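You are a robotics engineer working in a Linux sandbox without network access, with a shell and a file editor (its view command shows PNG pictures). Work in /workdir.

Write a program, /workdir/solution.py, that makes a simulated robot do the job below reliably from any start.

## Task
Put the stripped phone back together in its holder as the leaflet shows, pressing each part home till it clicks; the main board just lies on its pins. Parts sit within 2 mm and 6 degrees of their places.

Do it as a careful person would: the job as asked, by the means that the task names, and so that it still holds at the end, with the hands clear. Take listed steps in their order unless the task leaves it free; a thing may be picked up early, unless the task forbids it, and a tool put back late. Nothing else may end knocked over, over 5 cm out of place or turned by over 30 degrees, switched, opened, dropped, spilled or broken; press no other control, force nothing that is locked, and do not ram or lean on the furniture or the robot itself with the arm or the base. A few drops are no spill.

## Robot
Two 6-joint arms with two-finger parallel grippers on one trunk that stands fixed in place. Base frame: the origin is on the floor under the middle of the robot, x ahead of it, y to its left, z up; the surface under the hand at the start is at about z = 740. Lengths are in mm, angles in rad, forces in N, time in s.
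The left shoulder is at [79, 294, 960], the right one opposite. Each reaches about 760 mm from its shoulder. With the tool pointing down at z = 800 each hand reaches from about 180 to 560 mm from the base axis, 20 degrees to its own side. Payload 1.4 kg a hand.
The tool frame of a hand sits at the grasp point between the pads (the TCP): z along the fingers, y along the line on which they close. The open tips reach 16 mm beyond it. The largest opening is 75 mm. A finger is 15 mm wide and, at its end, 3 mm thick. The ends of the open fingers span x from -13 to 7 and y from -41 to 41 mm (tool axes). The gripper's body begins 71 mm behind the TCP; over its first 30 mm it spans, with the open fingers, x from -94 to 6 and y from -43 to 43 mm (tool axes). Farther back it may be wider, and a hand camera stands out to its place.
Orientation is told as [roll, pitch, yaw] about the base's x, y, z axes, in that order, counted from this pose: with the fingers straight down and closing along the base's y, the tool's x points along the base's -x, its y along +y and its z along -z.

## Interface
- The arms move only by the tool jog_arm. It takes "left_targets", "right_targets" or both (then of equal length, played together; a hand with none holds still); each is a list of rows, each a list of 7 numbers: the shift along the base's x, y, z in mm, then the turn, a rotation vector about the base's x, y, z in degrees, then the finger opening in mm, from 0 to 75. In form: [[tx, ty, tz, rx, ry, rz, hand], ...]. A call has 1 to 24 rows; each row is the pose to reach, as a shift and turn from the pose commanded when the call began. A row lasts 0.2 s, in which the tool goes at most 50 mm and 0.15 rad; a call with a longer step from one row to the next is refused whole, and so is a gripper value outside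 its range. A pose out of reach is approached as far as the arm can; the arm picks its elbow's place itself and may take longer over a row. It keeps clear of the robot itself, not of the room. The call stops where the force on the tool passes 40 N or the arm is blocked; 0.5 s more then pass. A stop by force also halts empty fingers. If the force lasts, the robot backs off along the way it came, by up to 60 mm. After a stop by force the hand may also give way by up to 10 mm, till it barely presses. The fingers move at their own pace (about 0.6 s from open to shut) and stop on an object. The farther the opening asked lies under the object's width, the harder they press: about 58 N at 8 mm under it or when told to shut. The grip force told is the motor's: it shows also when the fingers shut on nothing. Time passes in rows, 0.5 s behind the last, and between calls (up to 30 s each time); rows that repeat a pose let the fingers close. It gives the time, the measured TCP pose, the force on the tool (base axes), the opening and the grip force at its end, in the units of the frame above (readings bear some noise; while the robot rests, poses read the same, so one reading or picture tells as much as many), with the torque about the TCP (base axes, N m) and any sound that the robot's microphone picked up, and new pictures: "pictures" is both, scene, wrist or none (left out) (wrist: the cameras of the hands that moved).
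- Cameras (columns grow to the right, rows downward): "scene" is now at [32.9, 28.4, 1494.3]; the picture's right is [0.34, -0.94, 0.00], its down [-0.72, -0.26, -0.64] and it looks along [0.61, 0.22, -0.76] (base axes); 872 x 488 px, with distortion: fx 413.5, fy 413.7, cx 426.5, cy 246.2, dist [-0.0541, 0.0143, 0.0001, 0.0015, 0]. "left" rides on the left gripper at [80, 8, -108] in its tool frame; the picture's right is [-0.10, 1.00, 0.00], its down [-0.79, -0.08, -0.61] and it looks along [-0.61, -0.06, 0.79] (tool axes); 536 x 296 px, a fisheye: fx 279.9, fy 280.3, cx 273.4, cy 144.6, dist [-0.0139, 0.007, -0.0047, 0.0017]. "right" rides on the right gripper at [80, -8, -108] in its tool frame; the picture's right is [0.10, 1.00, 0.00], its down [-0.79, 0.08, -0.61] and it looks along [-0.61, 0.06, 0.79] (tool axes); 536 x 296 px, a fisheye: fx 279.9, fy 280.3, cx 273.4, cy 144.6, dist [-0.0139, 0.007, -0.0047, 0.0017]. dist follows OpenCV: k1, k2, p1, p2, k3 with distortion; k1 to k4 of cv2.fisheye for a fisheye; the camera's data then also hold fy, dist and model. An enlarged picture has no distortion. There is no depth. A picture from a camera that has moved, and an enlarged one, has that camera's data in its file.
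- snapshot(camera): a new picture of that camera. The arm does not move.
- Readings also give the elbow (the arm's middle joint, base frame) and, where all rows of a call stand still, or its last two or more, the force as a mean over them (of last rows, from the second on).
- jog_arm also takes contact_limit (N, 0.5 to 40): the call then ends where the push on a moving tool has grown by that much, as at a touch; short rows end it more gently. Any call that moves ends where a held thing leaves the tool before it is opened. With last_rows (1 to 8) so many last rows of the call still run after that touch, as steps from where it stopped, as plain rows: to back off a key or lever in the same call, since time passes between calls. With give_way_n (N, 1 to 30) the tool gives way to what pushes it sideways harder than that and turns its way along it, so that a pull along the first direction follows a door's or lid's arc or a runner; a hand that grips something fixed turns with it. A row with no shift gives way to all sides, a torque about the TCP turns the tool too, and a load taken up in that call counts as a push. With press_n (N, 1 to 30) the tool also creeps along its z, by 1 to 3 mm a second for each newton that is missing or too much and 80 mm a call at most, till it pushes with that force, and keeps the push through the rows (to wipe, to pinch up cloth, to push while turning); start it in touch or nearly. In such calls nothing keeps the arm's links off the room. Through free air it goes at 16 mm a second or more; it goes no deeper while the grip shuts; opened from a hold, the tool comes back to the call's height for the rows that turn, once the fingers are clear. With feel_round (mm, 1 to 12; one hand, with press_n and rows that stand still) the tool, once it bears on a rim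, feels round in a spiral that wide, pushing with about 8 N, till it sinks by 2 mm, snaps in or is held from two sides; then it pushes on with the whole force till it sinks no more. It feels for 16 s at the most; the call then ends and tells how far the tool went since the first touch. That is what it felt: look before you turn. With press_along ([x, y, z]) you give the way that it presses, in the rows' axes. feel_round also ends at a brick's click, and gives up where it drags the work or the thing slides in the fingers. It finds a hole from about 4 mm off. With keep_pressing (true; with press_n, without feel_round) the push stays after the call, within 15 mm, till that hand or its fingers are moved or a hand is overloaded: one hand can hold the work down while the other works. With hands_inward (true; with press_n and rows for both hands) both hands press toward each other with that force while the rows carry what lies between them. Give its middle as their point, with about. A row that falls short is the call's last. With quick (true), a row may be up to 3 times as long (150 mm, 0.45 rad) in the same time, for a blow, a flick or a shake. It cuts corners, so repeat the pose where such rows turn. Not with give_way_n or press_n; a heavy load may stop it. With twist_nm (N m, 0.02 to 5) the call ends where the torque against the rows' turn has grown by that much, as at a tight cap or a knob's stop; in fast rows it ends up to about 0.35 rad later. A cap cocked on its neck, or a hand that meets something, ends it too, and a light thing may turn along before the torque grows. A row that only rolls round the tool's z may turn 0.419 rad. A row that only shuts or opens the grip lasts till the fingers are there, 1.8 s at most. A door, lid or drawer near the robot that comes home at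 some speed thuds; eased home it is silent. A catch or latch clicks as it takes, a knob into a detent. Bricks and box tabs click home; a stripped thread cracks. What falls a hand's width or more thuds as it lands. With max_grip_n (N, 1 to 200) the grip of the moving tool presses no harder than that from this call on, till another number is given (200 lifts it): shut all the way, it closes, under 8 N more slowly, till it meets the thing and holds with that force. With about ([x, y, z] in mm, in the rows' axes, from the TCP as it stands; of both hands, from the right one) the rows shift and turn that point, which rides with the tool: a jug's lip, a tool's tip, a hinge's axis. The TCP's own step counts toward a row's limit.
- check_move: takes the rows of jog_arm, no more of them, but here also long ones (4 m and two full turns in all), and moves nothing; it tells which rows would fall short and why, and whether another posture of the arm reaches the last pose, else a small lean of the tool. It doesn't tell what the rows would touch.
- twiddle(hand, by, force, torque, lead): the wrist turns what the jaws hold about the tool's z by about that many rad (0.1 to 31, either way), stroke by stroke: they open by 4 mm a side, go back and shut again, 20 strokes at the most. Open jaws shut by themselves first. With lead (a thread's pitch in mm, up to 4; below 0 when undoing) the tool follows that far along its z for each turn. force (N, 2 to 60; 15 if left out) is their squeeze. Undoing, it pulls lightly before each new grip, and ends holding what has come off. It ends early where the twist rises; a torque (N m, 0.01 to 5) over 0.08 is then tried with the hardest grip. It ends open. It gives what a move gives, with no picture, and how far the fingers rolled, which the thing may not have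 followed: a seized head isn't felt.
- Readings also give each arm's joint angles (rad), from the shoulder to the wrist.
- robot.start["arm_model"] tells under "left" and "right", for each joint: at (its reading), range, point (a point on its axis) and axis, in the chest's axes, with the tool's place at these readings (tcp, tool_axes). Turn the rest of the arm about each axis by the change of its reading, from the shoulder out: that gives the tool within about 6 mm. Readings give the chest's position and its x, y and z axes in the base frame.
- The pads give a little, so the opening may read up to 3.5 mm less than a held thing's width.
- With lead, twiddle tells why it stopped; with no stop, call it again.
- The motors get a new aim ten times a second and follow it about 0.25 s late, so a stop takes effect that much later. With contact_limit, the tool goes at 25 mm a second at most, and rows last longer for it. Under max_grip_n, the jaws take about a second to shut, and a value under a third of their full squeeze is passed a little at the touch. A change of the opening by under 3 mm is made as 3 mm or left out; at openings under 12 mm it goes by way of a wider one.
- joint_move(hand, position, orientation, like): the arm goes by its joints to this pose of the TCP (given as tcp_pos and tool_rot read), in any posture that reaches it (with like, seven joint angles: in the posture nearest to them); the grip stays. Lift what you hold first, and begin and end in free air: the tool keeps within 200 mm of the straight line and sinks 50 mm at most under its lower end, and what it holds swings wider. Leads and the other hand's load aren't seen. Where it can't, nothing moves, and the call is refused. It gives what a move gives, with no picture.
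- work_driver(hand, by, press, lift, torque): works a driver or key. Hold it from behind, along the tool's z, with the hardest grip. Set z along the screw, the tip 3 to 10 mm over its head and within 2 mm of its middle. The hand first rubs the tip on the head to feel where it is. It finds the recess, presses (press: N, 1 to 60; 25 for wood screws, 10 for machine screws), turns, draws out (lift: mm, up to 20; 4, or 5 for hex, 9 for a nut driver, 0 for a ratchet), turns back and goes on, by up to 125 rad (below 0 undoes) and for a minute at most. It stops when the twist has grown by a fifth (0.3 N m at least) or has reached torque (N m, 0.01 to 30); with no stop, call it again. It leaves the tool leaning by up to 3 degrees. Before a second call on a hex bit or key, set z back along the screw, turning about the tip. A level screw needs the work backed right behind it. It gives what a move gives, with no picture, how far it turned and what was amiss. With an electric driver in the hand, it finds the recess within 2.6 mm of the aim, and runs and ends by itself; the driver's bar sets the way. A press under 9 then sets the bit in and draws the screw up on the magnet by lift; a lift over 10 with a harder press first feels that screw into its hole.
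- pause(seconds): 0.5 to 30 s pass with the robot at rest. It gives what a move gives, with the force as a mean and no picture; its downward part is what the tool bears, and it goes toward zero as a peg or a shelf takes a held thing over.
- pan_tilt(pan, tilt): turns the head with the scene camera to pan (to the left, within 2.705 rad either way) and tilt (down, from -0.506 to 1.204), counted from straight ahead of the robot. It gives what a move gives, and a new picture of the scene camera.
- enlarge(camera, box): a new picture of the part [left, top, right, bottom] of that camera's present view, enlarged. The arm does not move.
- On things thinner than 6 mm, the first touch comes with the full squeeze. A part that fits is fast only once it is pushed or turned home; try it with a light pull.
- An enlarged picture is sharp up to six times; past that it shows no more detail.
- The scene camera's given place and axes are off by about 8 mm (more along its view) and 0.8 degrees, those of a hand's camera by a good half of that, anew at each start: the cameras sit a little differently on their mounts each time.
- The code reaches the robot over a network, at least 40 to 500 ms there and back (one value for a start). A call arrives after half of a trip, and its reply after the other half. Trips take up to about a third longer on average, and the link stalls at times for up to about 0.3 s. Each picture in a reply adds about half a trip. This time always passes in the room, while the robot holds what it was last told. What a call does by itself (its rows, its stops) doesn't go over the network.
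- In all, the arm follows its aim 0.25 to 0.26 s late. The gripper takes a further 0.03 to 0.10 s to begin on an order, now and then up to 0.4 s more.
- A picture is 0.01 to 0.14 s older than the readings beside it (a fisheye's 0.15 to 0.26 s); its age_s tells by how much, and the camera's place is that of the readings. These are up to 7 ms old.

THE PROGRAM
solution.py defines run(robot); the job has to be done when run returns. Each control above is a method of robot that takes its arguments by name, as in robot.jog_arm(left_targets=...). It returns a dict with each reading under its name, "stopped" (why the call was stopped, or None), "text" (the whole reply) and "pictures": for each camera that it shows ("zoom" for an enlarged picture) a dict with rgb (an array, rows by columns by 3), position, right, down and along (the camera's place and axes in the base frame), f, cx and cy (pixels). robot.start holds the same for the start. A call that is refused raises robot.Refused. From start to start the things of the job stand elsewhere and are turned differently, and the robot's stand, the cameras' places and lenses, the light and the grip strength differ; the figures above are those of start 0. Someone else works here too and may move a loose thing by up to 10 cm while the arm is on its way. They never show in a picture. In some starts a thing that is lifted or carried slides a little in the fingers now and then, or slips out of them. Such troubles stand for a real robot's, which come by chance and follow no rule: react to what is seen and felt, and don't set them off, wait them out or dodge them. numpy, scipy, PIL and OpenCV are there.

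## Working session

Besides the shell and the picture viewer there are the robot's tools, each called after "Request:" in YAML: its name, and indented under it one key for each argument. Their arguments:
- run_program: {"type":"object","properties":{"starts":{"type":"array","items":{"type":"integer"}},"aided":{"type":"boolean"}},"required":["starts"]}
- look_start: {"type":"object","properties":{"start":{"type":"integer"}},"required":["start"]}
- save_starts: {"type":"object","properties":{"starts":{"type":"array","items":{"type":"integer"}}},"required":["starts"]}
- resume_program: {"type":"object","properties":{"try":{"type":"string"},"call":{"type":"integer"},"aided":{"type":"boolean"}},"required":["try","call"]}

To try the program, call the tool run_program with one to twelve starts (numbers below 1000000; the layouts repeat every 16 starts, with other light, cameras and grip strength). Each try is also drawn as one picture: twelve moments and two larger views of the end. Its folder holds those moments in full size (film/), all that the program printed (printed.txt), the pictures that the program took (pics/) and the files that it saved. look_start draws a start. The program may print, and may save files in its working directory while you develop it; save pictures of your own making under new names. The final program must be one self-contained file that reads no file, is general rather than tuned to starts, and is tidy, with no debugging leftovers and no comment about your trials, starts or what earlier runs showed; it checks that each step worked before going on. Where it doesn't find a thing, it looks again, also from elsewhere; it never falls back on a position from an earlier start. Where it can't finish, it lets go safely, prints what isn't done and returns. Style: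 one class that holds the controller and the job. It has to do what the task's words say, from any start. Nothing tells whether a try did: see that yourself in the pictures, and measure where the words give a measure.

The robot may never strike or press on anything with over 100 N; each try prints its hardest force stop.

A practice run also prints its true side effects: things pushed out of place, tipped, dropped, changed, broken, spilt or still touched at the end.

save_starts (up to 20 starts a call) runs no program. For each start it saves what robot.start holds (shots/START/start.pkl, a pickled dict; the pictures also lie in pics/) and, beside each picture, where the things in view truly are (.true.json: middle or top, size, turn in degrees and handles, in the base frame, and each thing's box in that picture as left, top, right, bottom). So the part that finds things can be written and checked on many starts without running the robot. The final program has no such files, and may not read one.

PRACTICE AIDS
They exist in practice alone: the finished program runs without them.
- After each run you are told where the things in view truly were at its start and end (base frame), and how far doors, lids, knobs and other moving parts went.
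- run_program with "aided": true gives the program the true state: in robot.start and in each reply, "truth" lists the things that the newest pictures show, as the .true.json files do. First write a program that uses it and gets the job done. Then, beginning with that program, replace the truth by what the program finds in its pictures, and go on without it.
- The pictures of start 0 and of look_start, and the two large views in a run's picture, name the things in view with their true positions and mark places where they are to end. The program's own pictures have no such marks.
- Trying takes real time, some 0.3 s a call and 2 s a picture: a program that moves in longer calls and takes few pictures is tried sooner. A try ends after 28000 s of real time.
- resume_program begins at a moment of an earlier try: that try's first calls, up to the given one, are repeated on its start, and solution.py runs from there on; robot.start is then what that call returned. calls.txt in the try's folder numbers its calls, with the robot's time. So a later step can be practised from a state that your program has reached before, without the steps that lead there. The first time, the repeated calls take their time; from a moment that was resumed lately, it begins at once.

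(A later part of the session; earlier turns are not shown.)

```bash
cd /workdir; sed -n 1,420p p4.py
```

```text
# ------------------------------------------------------------------------------------------ the job

SAFE = 38.0
HOVER = 16.0
PROUD = 1.5
PRESSES = (12, 16, 19)
PARKED = np.array([-0.3, 0.05, 1.8, 1.25, 1.57, -0.3])
WOBBLE = variances(0.7, 0.7, 0.7, 0.004, 0.004, 0.004)
STEPS_FOR_A_PART = 40


class Trouble(Exception):
    """A step has not worked."""


class PhoneAssembly:
    """Finds the parts, and puts them into the phone one by one.

    A Kalman filter holds the phone's place in the base frame and, for each arm, the offsets of its joints, of its
    camera, and what remains near its present posture. Every picture of a thing at a known height corrects it.
    """

    def __init__(self, robot):
        self.robot = robot
        self.reading = robot.start
        self.arms = [self.new_arm(name, 4 + 18 * k) for k, name in enumerate(("left", "right"))]
        self.frames = {name: np.array(picture["rgb"].shape[1::-1]) for name, picture in robot.start["pictures"].items()}
        self.pans = [0.0, 0.2, -0.2]
        self.state = np.zeros(40)
        self.spread = variances(12, 12, 12, 0.02, *np.repeat([0.035, 0.035, 0.8, 0.006, 0.7, 0.004] * 2, 3))
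        self.landmark = None
        self.head_error = np.eye(4)
        self.adrift = True
        self.jolted = True
        self.bench = []
        self.places = {}
        self.vague = set()
        self.misses = []
        self.plan = None
        self.clicks = 0
        self.presses = 0
        self.popped = False
        self.done = []
        self.phone = HOLDER.model

    def new_arm(self, name, first):
        model, picture = self.reading["arm_model"][name], self.reading["pictures"][name]
        zero, (low, high) = np.array(model["at"])[JOINTS], np.array(model["range"])[JOINTS].T
        return Record(name=name, side=1 if name == "right" else -1, zero=zero,
                      low=low + [0.12, 0.12, 0.35, 0.12, 0.12, 0.12], high=high - 0.12,
                      axes=np.array(model["axis"])[JOINTS], points=np.array(model["point"])[JOINTS],
                      tool=axes_at(model["tool_axes"], model["tcp"]),
                      chest=axes_at(self.reading["chest axes"], self.reading["chest position"]),
                      lens=Record(f=picture["f"], centre=np.array([picture["cx"], picture["cy"]])),
                      mount=inv(tool_read(self.reading, name)) @ camera_of(picture),
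                      offsets=slice(first, first + 6), slack=slice(first + 6, first + 12),
                      local=slice(first + 12, first + 18),
                      command=zero, angles=zero, opening=min(75.0, self.reading[name + "_opening"]),
                      friction=FRICTION.copy(), calibrated=False, load=None)

    # -- the whole job

    def run(self):
        try:
            for name in PARTS:
                self.assemble(name)
        except Trouble as trouble:
            print(f"Given up: {trouble}. Not fitted: {', '.join(name for name in PARTS if name not in self.done)}.")
        else:
            print("The phone is back together.")
        finally:
            self.stand_clear()

    def assemble(self, name):
        """Take the step that the state of things calls for, till the part is home."""
        self.clicks, self.presses, self.misses = 0, 0, []
        for step in itertools.count():
            if name in self.done and not self.popped:
                return
            if step == STEPS_FOR_A_PART:
                raise Trouble(f"the {name} does not go home")
            try:
                self.next_step(name)
            except (Trouble, LinAlgError) as trouble:
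                print(f"With the {name}: {trouble}.")

    def next_step(self, name):
        untried = [arm for arm in self.arms if not arm.calibrated]
        if self.jolted:
            self.anchor()
        elif self.adrift:
            self.survey()
        elif untried:
            self.calibrate(untried[0])
        elif self.plan and self.plan.arm.load:
            self.deliver(self.plan.arm)
        elif name in self.done:
            self.press_again(self.plan.arm)
        elif self.is_home(name):
            self.done.append(name)
            self.places.pop(name, None)
            self.phone = joined([(self.phone, np.eye(4)), (PARTS[name].model, PARTS[name].seat)])
        elif name not in self.places:
            self.find(name)
        elif self.worth_pressing(name):
            self.press_home(self.plan.arm, name)
        else:
            self.pick(name)

    def is_home(self, name):
        """Whether the part has clicked or, if it is one that does not, is seen to lie flat in its place."""
        if PARTS[name].clicks:
            return self.clicks > 0
        return self.in_guides(name) and self.astray(name, self.places[name])[1] < 1.2

    def worth_pressing(self, name):
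        return self.in_guides(name) and self.presses < 3

    def stand_clear(self):
        """Lay down what is still held, and take the hands away."""
        for arm in self.arms * 2:
            try:
                if arm.load:
                    self.set_aside(arm)
                self.park(arm)
            except Trouble as trouble:
                print(f"In standing clear: {trouble}.")

    # -- where things are

    def tool(self, arm, angles=None, change=0):
        state = self.state + change
        angles = arm.angles if angles is None else angles
        flange = forward(arm, angles + state[arm.offsets])[0]
        return inv(pose(*state[:4])) @ flange @ motion(state[arm.slack] + state[arm.local])

    def camera(self, arm, change=0):
        return self.tool(arm, change=change) @ arm.mount

    def offset(self, arm, held, goal):
        return twist_of(inv(goal) @ self.tool(arm) @ held)

    def angles_for(self, arm, tool):
        flange = pose(*self.state[:4]) @ tool @ inv(motion(self.state[arm.slack] + self.state[arm.local]))
        angles = backward(arm, flange)
        return None if angles is None else angles - self.state[arm.offsets]

    def nearest(self, arm, tool, room=0.13):
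        """The angles for that pose, drawn toward the shoulder as far as is needed to reach it."""
        inward = (apply(inv(pose(*self.state[:4])) @ arm.chest, arm.points[0]) - tool[:3, 3]) * [1, 1, 0]
        for share in np.arange(0, 0.4, 0.02):
            angles = self.angles_for(arm, pose(*inward * share) @ tool)
            if leeway(arm, angles) > room:
                return angles
        raise Trouble("the place is out of reach")

    def width(self, arm):
        return self.reading[arm.name + "_opening"]

    def lowest(self, arm, angles):
        """The height of the lowest point of the hand and of what it holds."""
        points = hand_points(self.width(arm))
        if arm.load:
            points = np.vstack([points, self.corners(arm.load.name, arm.load.place)])
        return apply(self.tool(arm, angles), points)[:, 2].min()

    def raised(self, arm, angles, height):
        """These angles with the shoulder raised till nothing is under that height."""
        for _ in range(3):
            angles = angles - SHOULDER * max(0, height - self.lowest(arm, angles)) / 540
        return angles

    def corners(self, name, place, margin=0):
        size = PARTS[name].size
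        return apply(place, prism(rect(0, 0, *size[:2] + 2 * margin), 0, size[2]))

    def things(self, but=None):
        """The holder with what is fitted, and the loose parts, as (model, pose) pairs."""
        parts = [(PARTS[name].model, place) for name, place in self.places.items() if name != but]
        return [(self.phone, np.eye(4))] + parts

    def clearance(self, points, but=None):
        return min(gap(model, apply(inv(place), points)) for model, place in self.things(but) + self.bench)

    def ground(self, name, place, margin=-2):
        """The height of the highest thing under a part at that place."""
        reach = PARTS[name].size[:2] / 2 + margin
        x, y = np.meshgrid(*(np.linspace(-side, side, 3 + int(side / 3)) for side in reach))
        above = apply(levelled(place, 100), np.c_[x.ravel(), y.ravel(), np.zeros(x.size)])
        return 100 - min(trace(model, apply(inv(there), above), np.tile(-there[2, :3], (x.size, 1)))[0].min()
                         for model, there in self.things(name) + self.bench)

    def astray(self, name, place):
        """How far the corners of a part at that place are from their seat: sideways, and in height."""
        seat = PARTS[name].seat
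        if PARTS[name].turns != 1:
            pitch = 2 * np.pi / (PARTS[name].turns or 360)
            seat = seat @ pose(yaw=pitch * np.rint(yaw_of(place) / pitch))
        errors = np.abs(self.corners(name, place) - self.corners(name, seat))[:4]
        return errors[:, :2].max(), errors[:, 2].max()

    def in_guides(self, name):
        if name not in self.places or name in self.vague:
            return False
        item, place = PARTS[name], self.places[name]
        aside, above = self.astray(name, place)
        return aside < 1.7 and above < item.mouth + 2.5 and (tilt_of(place) < 0.16 or not item.clicks)

    def settled(self, arm, name, place):
        """That pose, drawn along the line of sight toward the height at which a part stands in its guides, if it
        fits them better there: a picture tells the distance of a small part least well."""
        item, ray = PARTS[name], place[:3, 3] - self.camera(arm)[:3, 3]
        doubt = item.clicks * 40 / item.size.max() / norm(ray)
        slide = ray * np.clip((item.seat[2, 3] + PROUD - place[2, 3]) / ray[2], -doubt, doubt)
        return min((pose(*share * slide) @ place for share in (0, 0.5, 1)), key=lambda there: self.astray(name, there))

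    def room_for(self, name, tool, width, least, most):
        """How much wider than a part the fingers may open at that pose, between these limits."""
        needed = min(0.3, self.clearance(apply(tool, hand_points(width)), name) - 0.3)
        for spare in np.arange(least, most + 4):
            if self.clearance(apply(tool, hand_points(width + spare)), name) < needed:
                break
        return max(least, spare - 3)

    # -- moving

    def play(self, arm, path, opening=None, **options):
        """Command these joint angles, one set to a row, with rows between where they lie far apart."""
        arm.opening = arm.opening if opening is None else float(np.clip(opening, 0, 75))
        path = list(np.clip(path, arm.low - 0.06, arm.high + 0.06))
        path = [angles for start, end in zip([arm.command, *path], path)
                for angles in self.steps(arm, start, end, 3 if options.get("quick") else 1)]
        for first in range(0, len(path), 24):
            start, stretch = forward(arm, arm.command)[0], path[first:first + 24]
            rows = [[*shift_and_turn(start, forward(arm, angles)[0]) * np.repeat([1, 180 / np.pi], 3), arm.opening]
                    for angles in stretch]
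            self.order("jog_arm", **{arm.name + "_targets": np.array(rows).tolist()}, **options)
            arm.command = stretch[-1]
            halted = self.reading["stopped"] or "out of reach" in self.reading["text"]
            if halted:
                self.jolted = True
                for each in self.arms:
                    each.command = each.angles
            if arm.load and self.width(arm) < arm.load.width - 4:
                self.lose(arm.load.name, self.tool(arm) @ arm.load.place)
                arm.load = None
                raise Trouble("it has slipped out of the fingers")
            if halted:
                raise Trouble(f"the {arm.name} arm was stopped")

    def anchor(self):
        """Lift the hands free and command the poses that they have: after a stop it is not known from where
        the rows count."""
        self.jolted = False
        for arm in self.arms:
            self.lift(arm, HOVER)
            arm.command, arm.friction = arm.angles, FRICTION.copy()
            self.order("joint_move", hand=arm.name, position=self.reading[arm.name + "_tcp_pos"],
                       orientation=self.reading[arm.name + "_tool_rot"], like=self.reading[arm.name + "_joint angles"])

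    def order(self, control, **arguments):
        try:
            self.take(getattr(self.robot, control)(**arguments))
        except self.robot.Refused as refusal:
            raise Trouble(f"a move was refused ({refusal})") from refusal

    def take(self, reading):
        """Take in new readings; what was learned about a posture fades as the arm leaves it."""
        self.reading = reading
        heard = str(reading.get("heard"))
        clicks = self.clicks + heard.count("snap") - heard.count("pop")
        self.clicks, self.popped = max(clicks, 0), self.popped or clicks < 0
        for arm in self.arms:
            angles = backward(arm, tool_read(reading, arm.name), self.joints(arm))
            angles = self.joints(arm) if angles is None else angles
            kept = np.exp(-norm(angles - arm.angles) / 0.3)
            self.state[arm.local] *= kept
            self.spread[arm.local] *= kept
            self.spread[:, arm.local] *= kept
            self.spread[arm.local, arm.local] += (1 - kept ** 2) * WOBBLE
            arm.angles = angles

    def joints(self, arm):
        return np.array(self.reading[arm.name + "_joint angles"])[JOINTS]

    def steps(self, arm, start, end, pace=1):
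        move = shift_and_turn(forward(arm, start)[0], forward(arm, end)[0])
        size = max(norm(move[:3]) / 40, norm(move[3:]) / 0.125, np.abs(end - start).max() / 0.125)
        return ramp(start, end, int(size / pace) + 1)

    def move(self, arm, *corners, opening=None):
        """Go through these sets of angles, and in the end as much farther as friction holds the joints back."""
        corners = [arm.command, *corners]
        path = [angles for start, end in zip(corners, corners[1:]) if norm(end - start) > 1e-3
                for angles in self.steps(arm, start, end)]
        goal, way = corners[-1], np.zeros(6)
        for angles in [arm.angles, *path]:
            way = np.where(np.abs(goal - angles) > 0.012, np.sign(goal - angles), way)
        beyond = goal + SLIDING_SHARE * way * arm.friction[(way > 0).astype(int), np.arange(6)]
        self.play(arm, path + [beyond] * 2 + [goal], opening)

    def travel(self, arm, goal, opening=None):
        """Go to these angles over everything on the mat, with the other arm out of the way."""
        for other in self.arms:
            if other is not arm and goal is not PARKED:
                self.park(other)
        way = [arm.command, *self.steps(arm, arm.command, goal)]
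        if self.bench:
            way = [self.raised(arm, angles, SAFE) for angles in way]
        self.move(arm, *way, goal, opening=opening)

    def park(self, arm):
        if norm(arm.command - PARKED) > 0.01:
            self.travel(arm, PARKED)

    def lift(self, arm, height):
        """Raise the shoulder till the hand and its load are really that high."""
        for more in (10, 18, 26):
            if self.lowest(arm, arm.angles) < height:
                self.move(arm, self.raised(arm, arm.angles, height + more))

    def strained(self, arm):
        return np.abs((arm.command - arm.angles) / FRICTION.mean(0)).max() > 0.15

    def relax(self, arm):
        """Take the strain off the joints, so that their play rests in its middle."""
        if self.strained(arm):
            self.play(arm, [arm.angles])

    def nudge(self, arm, step):
        """Turn joints by small steps with a pulse that just overcomes their friction, and learn how great that is."""
        rest, before, way = arm.angles, self.joints(arm), np.sign(step)
        kind = (way > 0).astype(int), np.arange(6)
        self.play(arm, [rest + way * arm.friction[kind] + step / PULSE_SHARE, rest], quick=True)
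        gone = (self.joints(arm) - before) * way
        short = np.where(gone < 0.0015, np.abs(step) + 0.001, np.abs(step) - gone) * np.abs(way)
        arm.friction[kind] = np.clip(arm.friction[kind] + 0.8 * np.clip(short, -0.007, 0.007),
                                     0.5 * FRICTION[kind], 2 * FRICTION[kind])

    def line_up(self, arm, held, goal, weights, tolerance, above=0.0):
        """Nudge a pose in the hand to a goal, or so far above it that lowering the shoulder takes it there.
        The weights say what each part of the error counts. It ends where no nudge promises to gain the tolerance."""
        known = arm.friction.copy()
        for attempt in range(24):
            error, slope = slopes(lambda change: twist_of(inv(goal) @ self.tool(arm, arm.angles + change) @ held), 6)
            mix = np.eye(6)
            if above:
                mix[:, 2] -= slope[:, 1] / slope[2, 1] * (np.arange(6) != 2)
            mix *= np.array(weights)[:, None]
            error, slope = mix @ error - [0, 0, weights[2] * above, 0, 0, 0], mix @ slope
            left, step = min(self.corrections(arm, error, slope), key=lambda option: option[0])
            if error @ error - left > (tolerance * (1 + attempt / 6)) ** 2:
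                if np.abs(step).max() > 0.03:
                    self.move(arm, arm.angles + step * np.where(SHOULDER & (step > 0), 0.6, 1))
                else:
                    self.nudge(arm, step * np.where(SHOULDER & (step > 0), 0.8, 1))
            elif norm(error) > 2.5 + tolerance:
                break
            elif self.strained(arm):
                self.relax(arm)
            else:
                # So many nudges mean an obstacle, which tells nothing about the friction.
                arm.friction = known if attempt > 12 else arm.friction
                return
        self.jolted = True
        raise Trouble("the hand does not line up")

    def corrections(self, arm, error, slope):
        """For each choice of joints: the squared error to be expected after their best step, and that step."""
        least, most = np.minimum(arm.low - arm.angles, 0), np.maximum(arm.high - arm.angles, 0)
        for chosen in map(np.array, itertools.product([False, True], repeat=6)):
            step, free = np.zeros(6), chosen.copy()
            for _ in range(2):
                share = slope[:, free]
                rest = error + slope @ (step * ~free)
                step[free] = -solve(share.T @ share + 60 * np.eye(free.sum()), share.T @ rest)
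                free &= (least < step) & (step < most)
                step = np.clip(step, least, most)
            yield norm(error + slope @ step) ** 2 + 0.4 * norm(slope * SCATTER * chosen) ** 2, step

    def hover(self, arm, tool, height, opening=None):
        """Come to rest over a pose of the tool, with only the shoulder raised."""
        self.travel(arm, self.raised(arm, self.nearest(arm, tool, 0), height), opening)

    def touch_down(self, arm, held, goal, shake=True):
        """Lower the shoulder alone till the hand bears lightly, and shake the friction out of the wrist."""
        aim = arm.angles + SHOULDER * (arm.friction[1, 1] + 0.006 + self.offset(arm, held, goal)[2] / 500)
        ways = [[1, 0, 0, 1, 1, 1], [-1, 0, 0, 1, -1, -1], [1, 0, 0, -1, 1, -1], [-1, 0, 0, -1, -1, 1]]
        shaking = list(aim + arm.friction.mean(0) * [0.8, 0, 0, 1, 1, 1] * ways) if shake else []
        self.play(arm, ramp(arm.angles, aim, 5) + [aim] * 2 + shaking + [aim])
        self.unsettle(arm)

    def unsettle(self, arm):
        """A push bends the arm by more than its readings tell, and may shift the holder."""
        self.spread[arm.local, arm.local] += 2 * WOBBLE
        self.spread[:4, :4] += variances(0.4, 0.4, 0, 0.003)

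    def set_fingers(self, arm, opening):
        self.play(arm, [arm.command] * 3, opening)

    # -- looking

    def enlarge(self, camera, middle, width, height):
        limit = self.frames[camera]
        size = np.minimum([width, height], limit)
        corner = np.clip(middle - size / 2, 0, limit - size)
        reply = self.robot.enlarge(camera=camera, box=[int(value) for value in (*corner, *corner + size)])
        return view_of(reply["pictures"]["zoom"])

    def look(self, arm, points, widest=200):
        """An enlarged picture of these points from a hand's camera."""
        self.relax(arm)
        seen = apply(inv(self.camera(arm)), points)
        aside = norm(seen[:, :2], axis=1, keepdims=True)
        spots = seen[:, :2] / aside * np.arctan2(aside, seen[:, 2:]) * arm.lens.f + arm.lens.centre
        size = np.clip(np.ptp(spots, axis=0).max(), 90, widest)
        return self.enlarge(arm.name, (spots.min(0) + spots.max(0)) / 2, size, size)
```

```bash
cd /workdir; sed -n 420,891p p4.py; cat p5.py
```

```text
    def scene_of(self, arm, but=None):
        """What a hand's camera sees besides a part, or without a name besides the holder, in that camera's axes."""
        back = inv(self.camera(arm))
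        tool = back @ self.tool(arm)
        things = self.things(but) + self.bench if but else self.things()[1:]
        scene = [(model, back @ place) for model, place in things]
        if arm.load and arm.load.name != but:
            scene.append((PARTS[arm.load.name].model, tool @ arm.load.place))
        return scene + hand_scene(tool, self.width(arm))

    def match(self, view, name, others, guess, *priors):
        """Fit a part, or without a name the holder; a later, wider prior counts where it fits clearly better."""
        model, best = PARTS[name].model if name else self.phone, Record(share=-1, count=1)
        for prior in priors:
            if best.share < 0.85:
                result = fit(view, lambda place: outline(view, model, place, others), guess, prior)
                if result.share > best.share + 0.1 and result.share * result.count >= best.share * best.count:
                    best = result
        return best

    def observe(self, arm, view, name, place, *owns, needed=0.6):
        """Fit a thing near a place that is known to within one of its own covariances.
        Corrects the filter, and gives the pose in the phone's axes; None if it is not there."""
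        def mismatch(change, seen):
            return twist_of(inv(seen) @ inv(self.camera(arm, change)) @ place)

        guess = inv(self.camera(arm)) @ place
        slope = slopes(lambda change: mismatch(change, guess), 40)[1]
        priors = [slope @ self.spread @ slope.T + own for own in owns]
        result = self.match(view, name, self.scene_of(arm, name), guess, *priors)
        if result.share < needed:
            return None
        gain = self.spread @ slope.T @ inv(result.prior)
        change = np.zeros(40)
        for _ in range(4):
            change = gain @ (slope @ change - mismatch(change, result.place))
        self.state = self.state + change
        self.spread = self.spread - gain @ (result.prior - result.spread) @ gain.T
        return self.camera(arm) @ result.place

    def observe_holder(self, arm, view):
        for looseness in (0, 1):
            self.spread[:4, :4] += looseness * variances(2.5, 2.5, 0, 0.02)
            if self.observe(arm, view, None, np.eye(4), 1e-6 * np.eye(6), needed=0.5) is not None:
                return
        self.adrift = True
        raise Trouble("the holder is not where it was")

    def overview(self):
        """A picture of the mat from the head, with the holder's pose in it."""
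        for arm in self.arms:
            self.park(arm)
        self.order("pan_tilt", pan=self.pans[0], tilt=0.97)
        view = view_of(self.reading["pictures"]["scene"])
        holder = search(view, HOLDER, inv(view.given) @ pose(500, 0, 740 - MAT), (220, 320))[0][1]
        view = self.close_up(holder, 640)
        result = self.match(view, None, [], holder, variances(4, 4, 14, 0.015, 0.015, 0.06))
        if result.share < 0.55:
            self.pans.append(self.pans.pop(0))
            raise Trouble("the holder is not to be seen")
        return view, result.place

    def close_up(self, place, width):
        """An enlarged picture from the head, about that wide at a pose in its camera's axes."""
        view = view_of(self.reading["pictures"]["scene"])
        return self.enlarge("scene", project(view, place[:3, 3]), *np.array([1, 0.56]) * width * view.f / place[2, 3])

    def sharpened(self, view, holder):
        return mosaic(view, [self.close_up(holder @ pose(x, 0, STAND), 380) for x in (-135, 135)])

    def survey(self):
        """Find the holder with the scene camera: the first time with all parts, later to follow where it went."""
        view, holder = self.overview()
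        self.landmark = pose(*(view.given @ holder)[:3, 3], yaw_of(view.given @ holder))
        if not self.bench:
            self.state[:4] = *self.landmark[:3, 3], yaw_of(self.landmark)
            self.take_stock(self.sharpened(view, holder), holder)
        shift = levelled(inv(pose(*self.state[:4])) @ self.head_error @ self.landmark, 0)
        if norm(twist_of(shift) * [1, 1, 0, 0, 0, 80]) > 4:
            moved = pose(*self.state[:4]) @ shift
            self.state[:4] = *moved[:3, 3], yaw_of(moved)
            self.spread[:4, :4] += variances(2, 2, 0, 0.015)
            self.bench = [(model, inv(shift) @ place) for model, place in self.bench]
            self.places = {name: place if self.in_guides(name) else inv(shift) @ place
                           for name, place in self.places.items()}
        self.adrift = False
        return view, holder

    def take_stock(self, view, holder):
        """Find the parts, the plainest to see first: the cover lies on the mat, the others on small stands."""
        self.bench = [(BENCH, np.eye(4))]
        levels = {name: MAT if name == "back cover" else STAND for name in PARTS}
        options = [(score, name, inv(holder) @ place) for name, item in PARTS.items()
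                   for score, place in search(view, item, holder @ pose(z=levels[name]), (290, 150), count=8)]
        for _, name, place in sorted(options, key=lambda option: -option[0]):
            if name not in self.places and self.ground(name, place) < MAT + 1:
                self.places[name] = place
                if levels[name] == STAND:
                    stand = prism(rect(0, 0, *0.8 * PARTS[name].size[:2]), MAT - STAND, 0)
                    self.bench.append((build((stand, "mat"), shade=0), place))

    def lose(self, name, place):
        """A part is gone from that place."""
        self.places.pop(name, None)
        self.misses.append(place)

    def find(self, name):
        """Seek a part all over the bench, and note the likeliest place: near where it was, and not yet tried."""
        view, holder = self.survey()
        view, item = self.sharpened(view, holder), PARTS[name]
        scene = [(model, holder @ place) for model, place in self.things() + self.bench[:1]]
        options = [(0.45, levelled(last, self.ground(name, last))) for last in self.misses[:1]]
        for score, place in search(view, item, holder @ pose(z=STAND), (310, 170), count=10):
            place = self.rested(name, inv(holder) @ place, inv(holder)[:3, 3])
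            way = apart(place, self.misses[0]) if self.misses else 0
            options.append((score + 0.6 * evidence(view, item.model, holder @ place, scene) - way / 1500, place))
        tries = [sum(apart(place, miss) < 10 for miss in self.misses[1:]) for _, place in options]
        self.places[name] = options[np.argmax([score - 0.25 * tried for (score, _), tried in zip(options, tries)])][1]
        self.vague.add(name)
        if any(tries):
            self.pans.append(self.pans.pop(0))

    def rested(self, name, place, eye):
        """That pose, moved along the line of sight from above till it lies on something."""
        ray = (place[:3, 3] - eye) / (place[2, 3] - eye[2])
        for z in np.arange(10, MAT - 8, -2):
            there = pose(*ray * (z - place[2, 3])) @ place
            if self.ground(name, there) > z - 1:
                break
        return levelled(there, z)

    def spot(self, arm, name):
        """Measure where a part lies with a hand's camera; if it is not just where it was thought, seek it nearby."""
        item, place = PARTS[name], self.places[name]
        if name not in self.vague:
            turn, tilted = 0.04 if item.turns else 1e-3, tilt_of(place) > 0.03
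            own = variances(2, 2, 1, 0.05, 0.05, turn) if tilted else variances(2, 2, 0.2, 0.004, 0.004, turn)
            found = self.observe(arm, self.look(arm, self.corners(name, place, 8)), name, place, own, needed=0.76)
            if found is not None:
                return found
        view, camera = self.look(arm, self.corners(name, place, 30)), self.camera(arm)
        guesses = search(view, item, inv(camera) @ levelled(place, place[2, 3]), (35, 35), count=3)
        best = self.likeliest(arm, view, name, [inv(camera) @ place] + [guess for _, guess in guesses])
        self.vague.discard(name)
        if best.worth > max(0.6, 0.8 - 0.07 * len(self.misses)):
            found = self.observe(arm, view, name, camera @ best.place, self.loosely(name, best.place, 6))
            if found is not None:
                ground = self.ground(name, found)
                return levelled(found, ground) if tilt_of(found) < 0.1 and abs(found[2, 3] - ground) < 2 else found
        self.lose(name, place)
        raise Trouble("it is not where it was")

    def likeliest(self, arm, view, name, guesses):
        """The best fit of a part near any of these guesses; if it is not a good one, the part may lie aslant."""
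        item, scene = PARTS[name], self.scene_of(arm, name)

        def tried(guess):
            result = self.match(view, name, scene, guess, self.loosely(name, guess, 6))
            explained = evidence(view, item.model, result.place, scene)
            result.worth = result.share * min(1, result.count / 45) + 0.5 * explained
            return result

        results = sorted(map(tried, guesses), key=lambda result: -result.worth)
        if results[0].share < 0.88:
            top = pose(z=item.size[2])
            turns = [(0.5, 0, 0), (-0.5, 0, 0), (0, 0.5, 0), (0, -0.5, 0), (0, 0, 1.57), (0, 0, 3.14), (0, 0, -1.57)]
            results += [tried(results[0].place @ top @ motion([0, 0, 0, *turn]) @ inv(top)) for turn in turns]
        return max(results, key=lambda result: result.worth)

    def loosely(self, name, seen, along):
        """The covariance of a part that may lie aslant, and that much nearer to the camera or farther."""
        ray = inv(seen)[:3, 3] / norm(seen[:3, 3])
        spread = variances(1.5, 1.5, 1.5, 0.15, 0.15, 0.08 if PARTS[name].turns else 1e-3)
        spread[:3, :3] += along ** 2 * np.outer(ray, ray)
        return spread

    def seen_in_hand(self, arm, view):
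        load = arm.load
        result = self.match(view, load.name, self.scene_of(arm, load.name), inv(arm.mount) @ load.taken,
                            load.spread, load.spread + load.slide)
        if result.share < 0.4:
            raise Trouble("it is not clear how it sits in the fingers")
        return arm.mount @ result.place

    def check_load(self, arm, view):
        """Measure how the part sits in the fingers; if it seems to have slid, look again before another background."""
        load, place = arm.load, self.seen_in_hand(arm, view)
        if differ(load.place, place, load.spread):
            self.lift(arm, self.lowest(arm, arm.angles) + 3)
            view = self.look(arm, self.corners(load.name, self.tool(arm) @ place, 10))
            first, place = place, self.seen_in_hand(arm, view)
            if differ(load.place, place, load.spread):
                if differ(first, place, load.spread):
                    raise Trouble("it is not clear how it sits in the fingers")
                load.taken = place
        load.place = place

    def look_over(self, arm, name):
        """Look at a part's seat, and at the part if it is in the fingers."""
        points = self.corners(name, PARTS[name].seat, 20)
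        if arm.load:
            points = np.vstack([points, self.corners(name, self.tool(arm) @ arm.load.place, 3)])
        view = self.look(arm, points, 230)
        self.observe_holder(arm, view)
        if arm.load:
            self.check_load(arm, view)
        return view

    def inspect(self, arm, name):
        """See how a part lies at its seat."""
        self.vague.add(name)
        self.play(arm, [arm.angles], max(arm.opening, 60))
        view, place = self.look_over(arm, name), self.places[name]
        own = variances(0.8, 0.8, 1.2, 0.05, 0.05, 0.035 if PARTS[name].turns else 1e-3)
        found = self.observe(arm, view, name, levelled(place, PARTS[name].seat[2, 3] + 1), own, 7 * own, needed=0.5)
        if found is None:
            raise Trouble("it is not to be seen in its seat")
        self.vague.remove(name)
        self.places[name] = self.settled(arm, name, found)

    def calibrate(self, arm):
        """Find how the hand's camera sits from the fingers, and the joints' offsets from views of the holder."""
        self.travel(arm, self.nearest(arm, fingers_at((arm.side * 170, -85, 50), arm.side * -1.0, -0.4, 0)), 66)
        view = self.look(arm, apply(self.tool(arm), [[6, -48, 20], [6, 48, 20], [-40, 0, -22]]))
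        result = fit(view, lambda place: finger_outline(view, self.width(arm), place), inv(arm.mount),
                     carried(variances(4, 4, 6, 0.008, 0.008, 0.008), arm.mount))
        if result.share < 0.8:
            raise Trouble("the fingers are not to be seen")
        arm.mount = inv(result.place)
        for number, (y, z, turn, lean) in enumerate([(-35, 60, -1.2, -0.5), (-35, 45, 0.4, 0.3), (10, 30, 0, 0.55)]):
            self.travel(arm, self.nearest(arm, fingers_at((0, y, z), arm.side * turn, lean, 0)), 75)
            view = self.look(arm, stack(rect(0, 0, 70, 150), 0))
            if number == 0:
                holder = self.camera(arm) @ search(view, HOLDER, inv(self.camera(arm)), (50, 50), 0.14)[0][1]
                self.absorb(arm, inv(holder) @ self.tool(arm))
            self.observe_holder(arm, view)
        self.head_error = pose(*self.state[:4]) @ inv(self.landmark)
        arm.calibrated = True

    def absorb(self, arm, tool):
        """Move the state, without making it surer, so that the tool has about that pose."""
        for _ in range(3):
            error, slope = slopes(lambda change: twist_of(inv(tool) @ self.tool(arm, change=change)), 40)
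            own = variances(1, 1, 10, 0.05, 0.05, 0.05)
            self.state = self.state - self.spread @ slope.T @ solve(slope @ self.spread @ slope.T + own, error)

    # -- planning

    def grasps(self, name):
        """The ways to hold a part, the best first: a hand that leans back a little sees and grips best.
        Where the part has been sought in vain, another side is preferred."""
        item, found, failed = PARTS[name], [], self.plan if len(self.misses) > 1 else None
        turns = np.radians(np.arange(0, 360, 90 if item.turns else 15))
        for lean, arm, turn in itertools.product(np.radians(np.arange(-34, 45, 4)), self.arms, turns):
            width = item.size[int(abs(np.sin(turn)) > 0.5)]
            frame = pose(z=item.size[2], yaw=turn) @ pose(y=-item.back)
            in_vain = failed is not None and arm is failed.arm and np.cos(turn - failed.turn) > 0.7
            if width < 66:
                found.append(Record(arm=arm, turn=turn, lean=lean, width=width, frame=frame,
                                    tool=frame @ fingers_at((0, 0, 0), 0, lean, item.grip),
                                    cost=1.3 * abs(lean + 0.25) - 0.3 + 0.6 * in_vain))
        return sorted(found, key=lambda grasp: grasp.cost)

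    def strain(self, name, grasp, place, spare=3.5):
        """What it costs to be near the end of the arm's reach, and near other things, with the part at that place."""
        room = leeway(grasp.arm, self.angles_for(grasp.arm, place @ grasp.tool))
        if room < 0.02:
            return np.inf
        clear = self.clearance(apply(place @ grasp.tool, hand_points(grasp.width + spare)), name)
        return 250 * max(0, 0.14 - room) ** 2 + 2.5 * max(0, 0.8 - clear)

    def best_way(self, name, grasps, start, goal):
        """The cheapest plan to take the part from a place to a goal."""
        turns, best = PARTS[name].turns or 12, Record(total=np.inf)
        for grasp in grasps:
            if grasp.cost >= best.total:
                break
            cost = grasp.cost + self.strain(name, grasp, goal @ pose(z=PARTS[name].mouth / 2))
            for number in sorted(range(turns), key=lambda number: min(number, turns - number)):
                place = start @ pose(yaw=2 * np.pi * number / turns)
                total = cost + 0.8 * bool(number and not PARTS[name].turns)
                total += self.strain(name, grasp, place, 6) if total < best.total else np.inf
                if total < best.total:
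                    best = Record(**vars(grasp), start=place, goal=goal, total=total)
        return best

    def make_plan(self, name):
        """How to take a part to its seat, or else to a free place on the mat where it lies better."""
        seat, start, grasps = PARTS[name].seat, self.places[name], self.grasps(name)
        direct = self.best_way(name, grasps, start, seat)
        if direct.total < 1.6:
            return direct
        taking = [grasp for grasp in grasps if self.strain(name, grasp, start, 6) < 4]
        putting = [grasp for grasp in grasps if self.strain(name, grasp, seat @ pose(z=PARTS[name].mouth / 2)) < 4]
        options = [(direct.total, direct)]
        for stop in self.free_places(name, start):
            first = self.best_way(name, taking, start, stop)
            if first.total < np.inf:
                second = min(self.best_way(name, putting, stop, seat).total, 6 + 3 * abs(yaw_of(stop)))
                options.append((0.5 + max(first.total, 0) + max(second, 0) + abs(yaw_of(stop)) / 4, first))
        total, plan = min(options, key=lambda option: option[0])
        if total == np.inf:
            self.lose(name, start)
            raise Trouble("it is out of reach")
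        return plan

    def outdated(self, name, plan):
        """Whether the part lies too differently from what a plan took for granted."""
        place = self.places[name]
        return (np.abs(self.corners(name, place) - self.corners(name, plan.start)).max() > 12
                or self.strain(name, plan, place, 6) > self.strain(name, plan, plan.start, 6) + 4)

    def free_places(self, name, near):
        """For each way round, the two free places for a part on the mat that lie nearest to a pose."""
        mat = self.bench[0][1]
        spots = [mat @ pose(x, y, MAT) for x in range(-220, 221, 20) for y in range(-80, 61, 20)]
        spots = sorted((spot for spot in spots if abs(spot[0, 3]) > 70), key=lambda spot: apart(spot, near))
        for yaw in np.radians(np.arange(-180, 180, 20)):
            turned = (pose(*spot[:3, 3], yaw) for spot in spots[:40])
            yield from itertools.islice((place for place in turned if self.ground(name, place, 7) < MAT + 1), 2)

    # -- the steps

    def pick(self, name):
        plan = self.plan = self.make_plan(name)
        arm, item, place = plan.arm, PARTS[name], plan.start
        spare = min(self.room_for(name, place @ plan.tool, plan.width, 6, 26), 75 - plan.width)
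        height = self.corners(name, place)[:, 2].max() + (24 if name in self.vague else 14)
        self.places[name] = place
        self.hover(arm, place @ plan.tool, height, plan.width + spare)
        place = self.places[name] = self.spot(arm, name)
        if self.worth_pressing(name) or self.outdated(name, plan):
            return
        held, goal = inv(plan.tool) @ plan.frame, place @ plan.frame
        across = 0.4 if spare > 12 else 0.7
        self.line_up(arm, held, goal, [across, 0.5, 0.05, 12, 10, 10], 0.9, above=12)
        grounded = self.clearance(apply(pose(z=-1) @ place @ plan.tool, hand_points(self.width(arm))), name) < 0
        if spare < 16 or grounded:
            self.line_up(arm, held, goal, [across, 0.5, 0.4, 10, 10, 10], 0.7, above=item.grip + 3)
        if grounded:
            self.touch_down(arm, held, goal, shake=False)
            self.relax(arm)
        else:
            self.line_up(arm, held, goal, [across, 0.5, 0.9, 10, 10, 10], 0.5)
        self.close_on(arm, name)
        taken = held @ inv(motion(self.offset(arm, held, goal) * [0, 1, 1, 1, 0, 0])) @ inv(plan.frame)
        spread = variances(0.25, 0.6, 0.6, 0.04, 0.02, 0.01 if item.turns else 1e-3)
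        slide = variances(0.3, 2.5, 2, 0.25, 0.13, 0.03 if item.turns else 1e-3)
        arm.load = Record(name=name, taken=taken, place=taken, width=self.width(arm), origin=self.places.pop(name),
                          spread=carried(spread, plan.frame), slide=carried(slide, plan.frame), goal=plan.goal, tries=0)
        self.presses, self.misses = 0, []

    def close_on(self, arm, name):
        """Halt the fingers just short of the part before they shut: met at speed, it would tip."""
        for opening in (self.plan.width + 3.8, self.plan.width + 0.8, 0):
            self.play(arm, [arm.command] * 3, opening, max_grip_n=22)
        if not -2.5 < self.width(arm) - self.plan.width < 1.5:
            self.set_fingers(arm, max(self.width(arm), self.plan.width) + 6)
            self.lift(arm, self.corners(name, self.places[name])[:, 2].max() + 5)
            raise Trouble("the fingers did not take it squarely")

    def deliver(self, arm):
        """Take the part to its goal; if that fails again and again, lay it down to take it anew."""
        load = arm.load
        load.tries += 1
        if load.tries > 2:
            self.set_aside(arm)
        elif load.goal is not PARTS[load.name].seat:
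            self.set_down(arm, load.goal)
        else:
            self.insert(arm, load.name)
            self.release(arm, load.goal)
            if not self.clicks:
                self.inspect(arm, load.name)

    def set_aside(self, arm):
        """Lay the part on the mat near where it was taken, best turned as it belongs."""
        load = arm.load
        self.set_down(arm, min(self.free_places(load.name, load.origin), default=load.origin,
                               key=lambda place: self.strain(load.name, self.plan, place, 8) + abs(yaw_of(place))))

    def set_down(self, arm, place):
        name, held = arm.load.name, inv(self.plan.tool)
        held[:3, 3] = arm.load.place[:3, 3]
        self.hover(arm, place @ inv(held), place[2, 3] + HOVER)
        with suppress(Trouble):
            self.line_up(arm, held, place, [0.4, 0.4, 0.1, 15, 15, 5], 1.0, above=6)
        if arm.load:
            self.touch_down(arm, held, place, shake=False)
            self.relax(arm)
            self.release(arm, place)
            self.places[name] = levelled(self.places[name], place[2, 3])

    def insert(self, arm, name):
        """Line the part up over its seat and lower it, till it is seen to stand in its guides."""
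        item = PARTS[name]
        mouth, reach = item.seat @ pose(z=item.mouth), item.size[:2] / 2
        weights = [1, 1, 0.12, max(reach[1], 14), reach[0], norm(reach) if item.turns else 2]
        self.hover(arm, mouth @ self.plan.tool, item.seat[2, 3] + HOVER)
        self.look_over(arm, name)
        self.line_up(arm, arm.load.place, mouth, weights, 0.7, above=6)
        for allowed in (1.0, 1.2, 1.5, 1.9):
            self.look_over(arm, name)
            self.line_up(arm, arm.load.place, mouth, weights, 0.25, above=5)
            self.touch_down(arm, arm.load.place, item.seat)
            self.look_over(arm, name)
            place = self.settled(arm, name, self.tool(arm) @ arm.load.place)
            centred = self.astray(name, place)[0] < allowed * max(1, item.mouth / 2.7)
            if self.clicks or centred and place[2, 3] < mouth[2, 3] + 2.2:
                return
            self.lift(arm, mouth[2, 3] + 2)
        raise Trouble("it does not find its guides")

    def release(self, arm, goal):
        """Let go and rise from where the hand stood: a finger that opens against a wall pushes the hand aside
        and stays beside the part."""
        name, place, rest = arm.load.name, self.tool(arm) @ arm.load.place, arm.angles
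        self.places[name], arm.load = place, None
        self.vague.add(name)
        spare = self.room_for(name, pose(z=PROUD) @ goal @ self.plan.tool, self.width(arm), 4.2, 14)
        self.set_fingers(arm, self.width(arm) + spare)
        height = self.corners(name, place)[:, 2].max() + 5
        self.move(arm, self.raised(arm, rest, height + 10))
        self.lift(arm, height)
        self.unsettle(arm)

    def press_home(self, arm, name):
        """Press the part till it clicks; one that does not click is only touched, to make it settle."""
        self.presses += 1
        self.vague.add(name)
        self.press(arm, name, PRESSES if PARTS[name].clicks else (4,))
        if not self.clicks:
            self.inspect(arm, name)

    def press_again(self, arm):
        """A fitted part has popped out of its seat: press them again, the nearest first, till one clicks."""
        self.clicks = 0
        for name in sorted(self.done, key=lambda name: apart(PARTS[name].seat, PARTS[self.done[-1]].seat)):
            if PARTS[name].clicks and not self.clicks:
                self.press(arm, name, PRESSES[:2])
        self.popped = False
        if not self.clicks:
            raise Trouble("a part was heard to pop, but none clicks again")

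    def press(self, arm, name, forces):
        """Press on the part's top with the fingertips, which lean forward so that they bear on nothing else."""
        item = PARTS[name]
        top = item.seat @ pose(z=item.size[2] + 1)
        tools = [fingers_at((0, 0, 0), turn, lean, 0.01) for turn in (self.plan.turn, 0)
                 for lean in np.arange(np.clip(self.plan.lean, 0.07, 0.6), 0.85, 0.07)]
        held = inv(max(tools, key=lambda tool: min(0.05, leeway(arm, self.angles_for(arm, top @ tool)))))
        offset = self.offset(arm, held, top)
        if norm(offset[:2]) > 20 or norm(offset[3:]) > 0.17:
            self.hover(arm, top @ inv(held), top[2, 3] + 12, 60)
            self.look_over(arm, name)
        self.set_fingers(arm, 12 if item.size.max() >= 18 else 4)
        self.line_up(arm, held, top, [1, 1, 0.1, 5, 5, 2], 0.7, above=7)
        self.touch_down(arm, held, top, shake=False)
        if norm(self.offset(arm, held, top)[:2]) < 0.3 * item.size[:2].min():
            self.push(arm, held, forces)
        self.lift(arm, top[2, 3] + 5)

    def push(self, arm, held, forces):
        """Bear on a pose in the hand harder and harder, till something clicks."""
        rest, (tool, jacobian) = arm.command, forward(arm, arm.angles)
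        give = jacobian.T @ np.r_[0, 0, -1, np.cross(tool[:3, :3] @ held[:3, 3], [0, 0, -1])] / STIFFNESS
        for force in forces:
            if not self.clicks:
                self.play(arm, ramp(arm.command, rest + force * give, 3) + [rest + force * give] * 2)
        self.play(arm, ramp(arm.command, rest, 2) + [arm.angles])
        self.unsettle(arm)


def run(robot):
    PhoneAssembly(robot).run()
```

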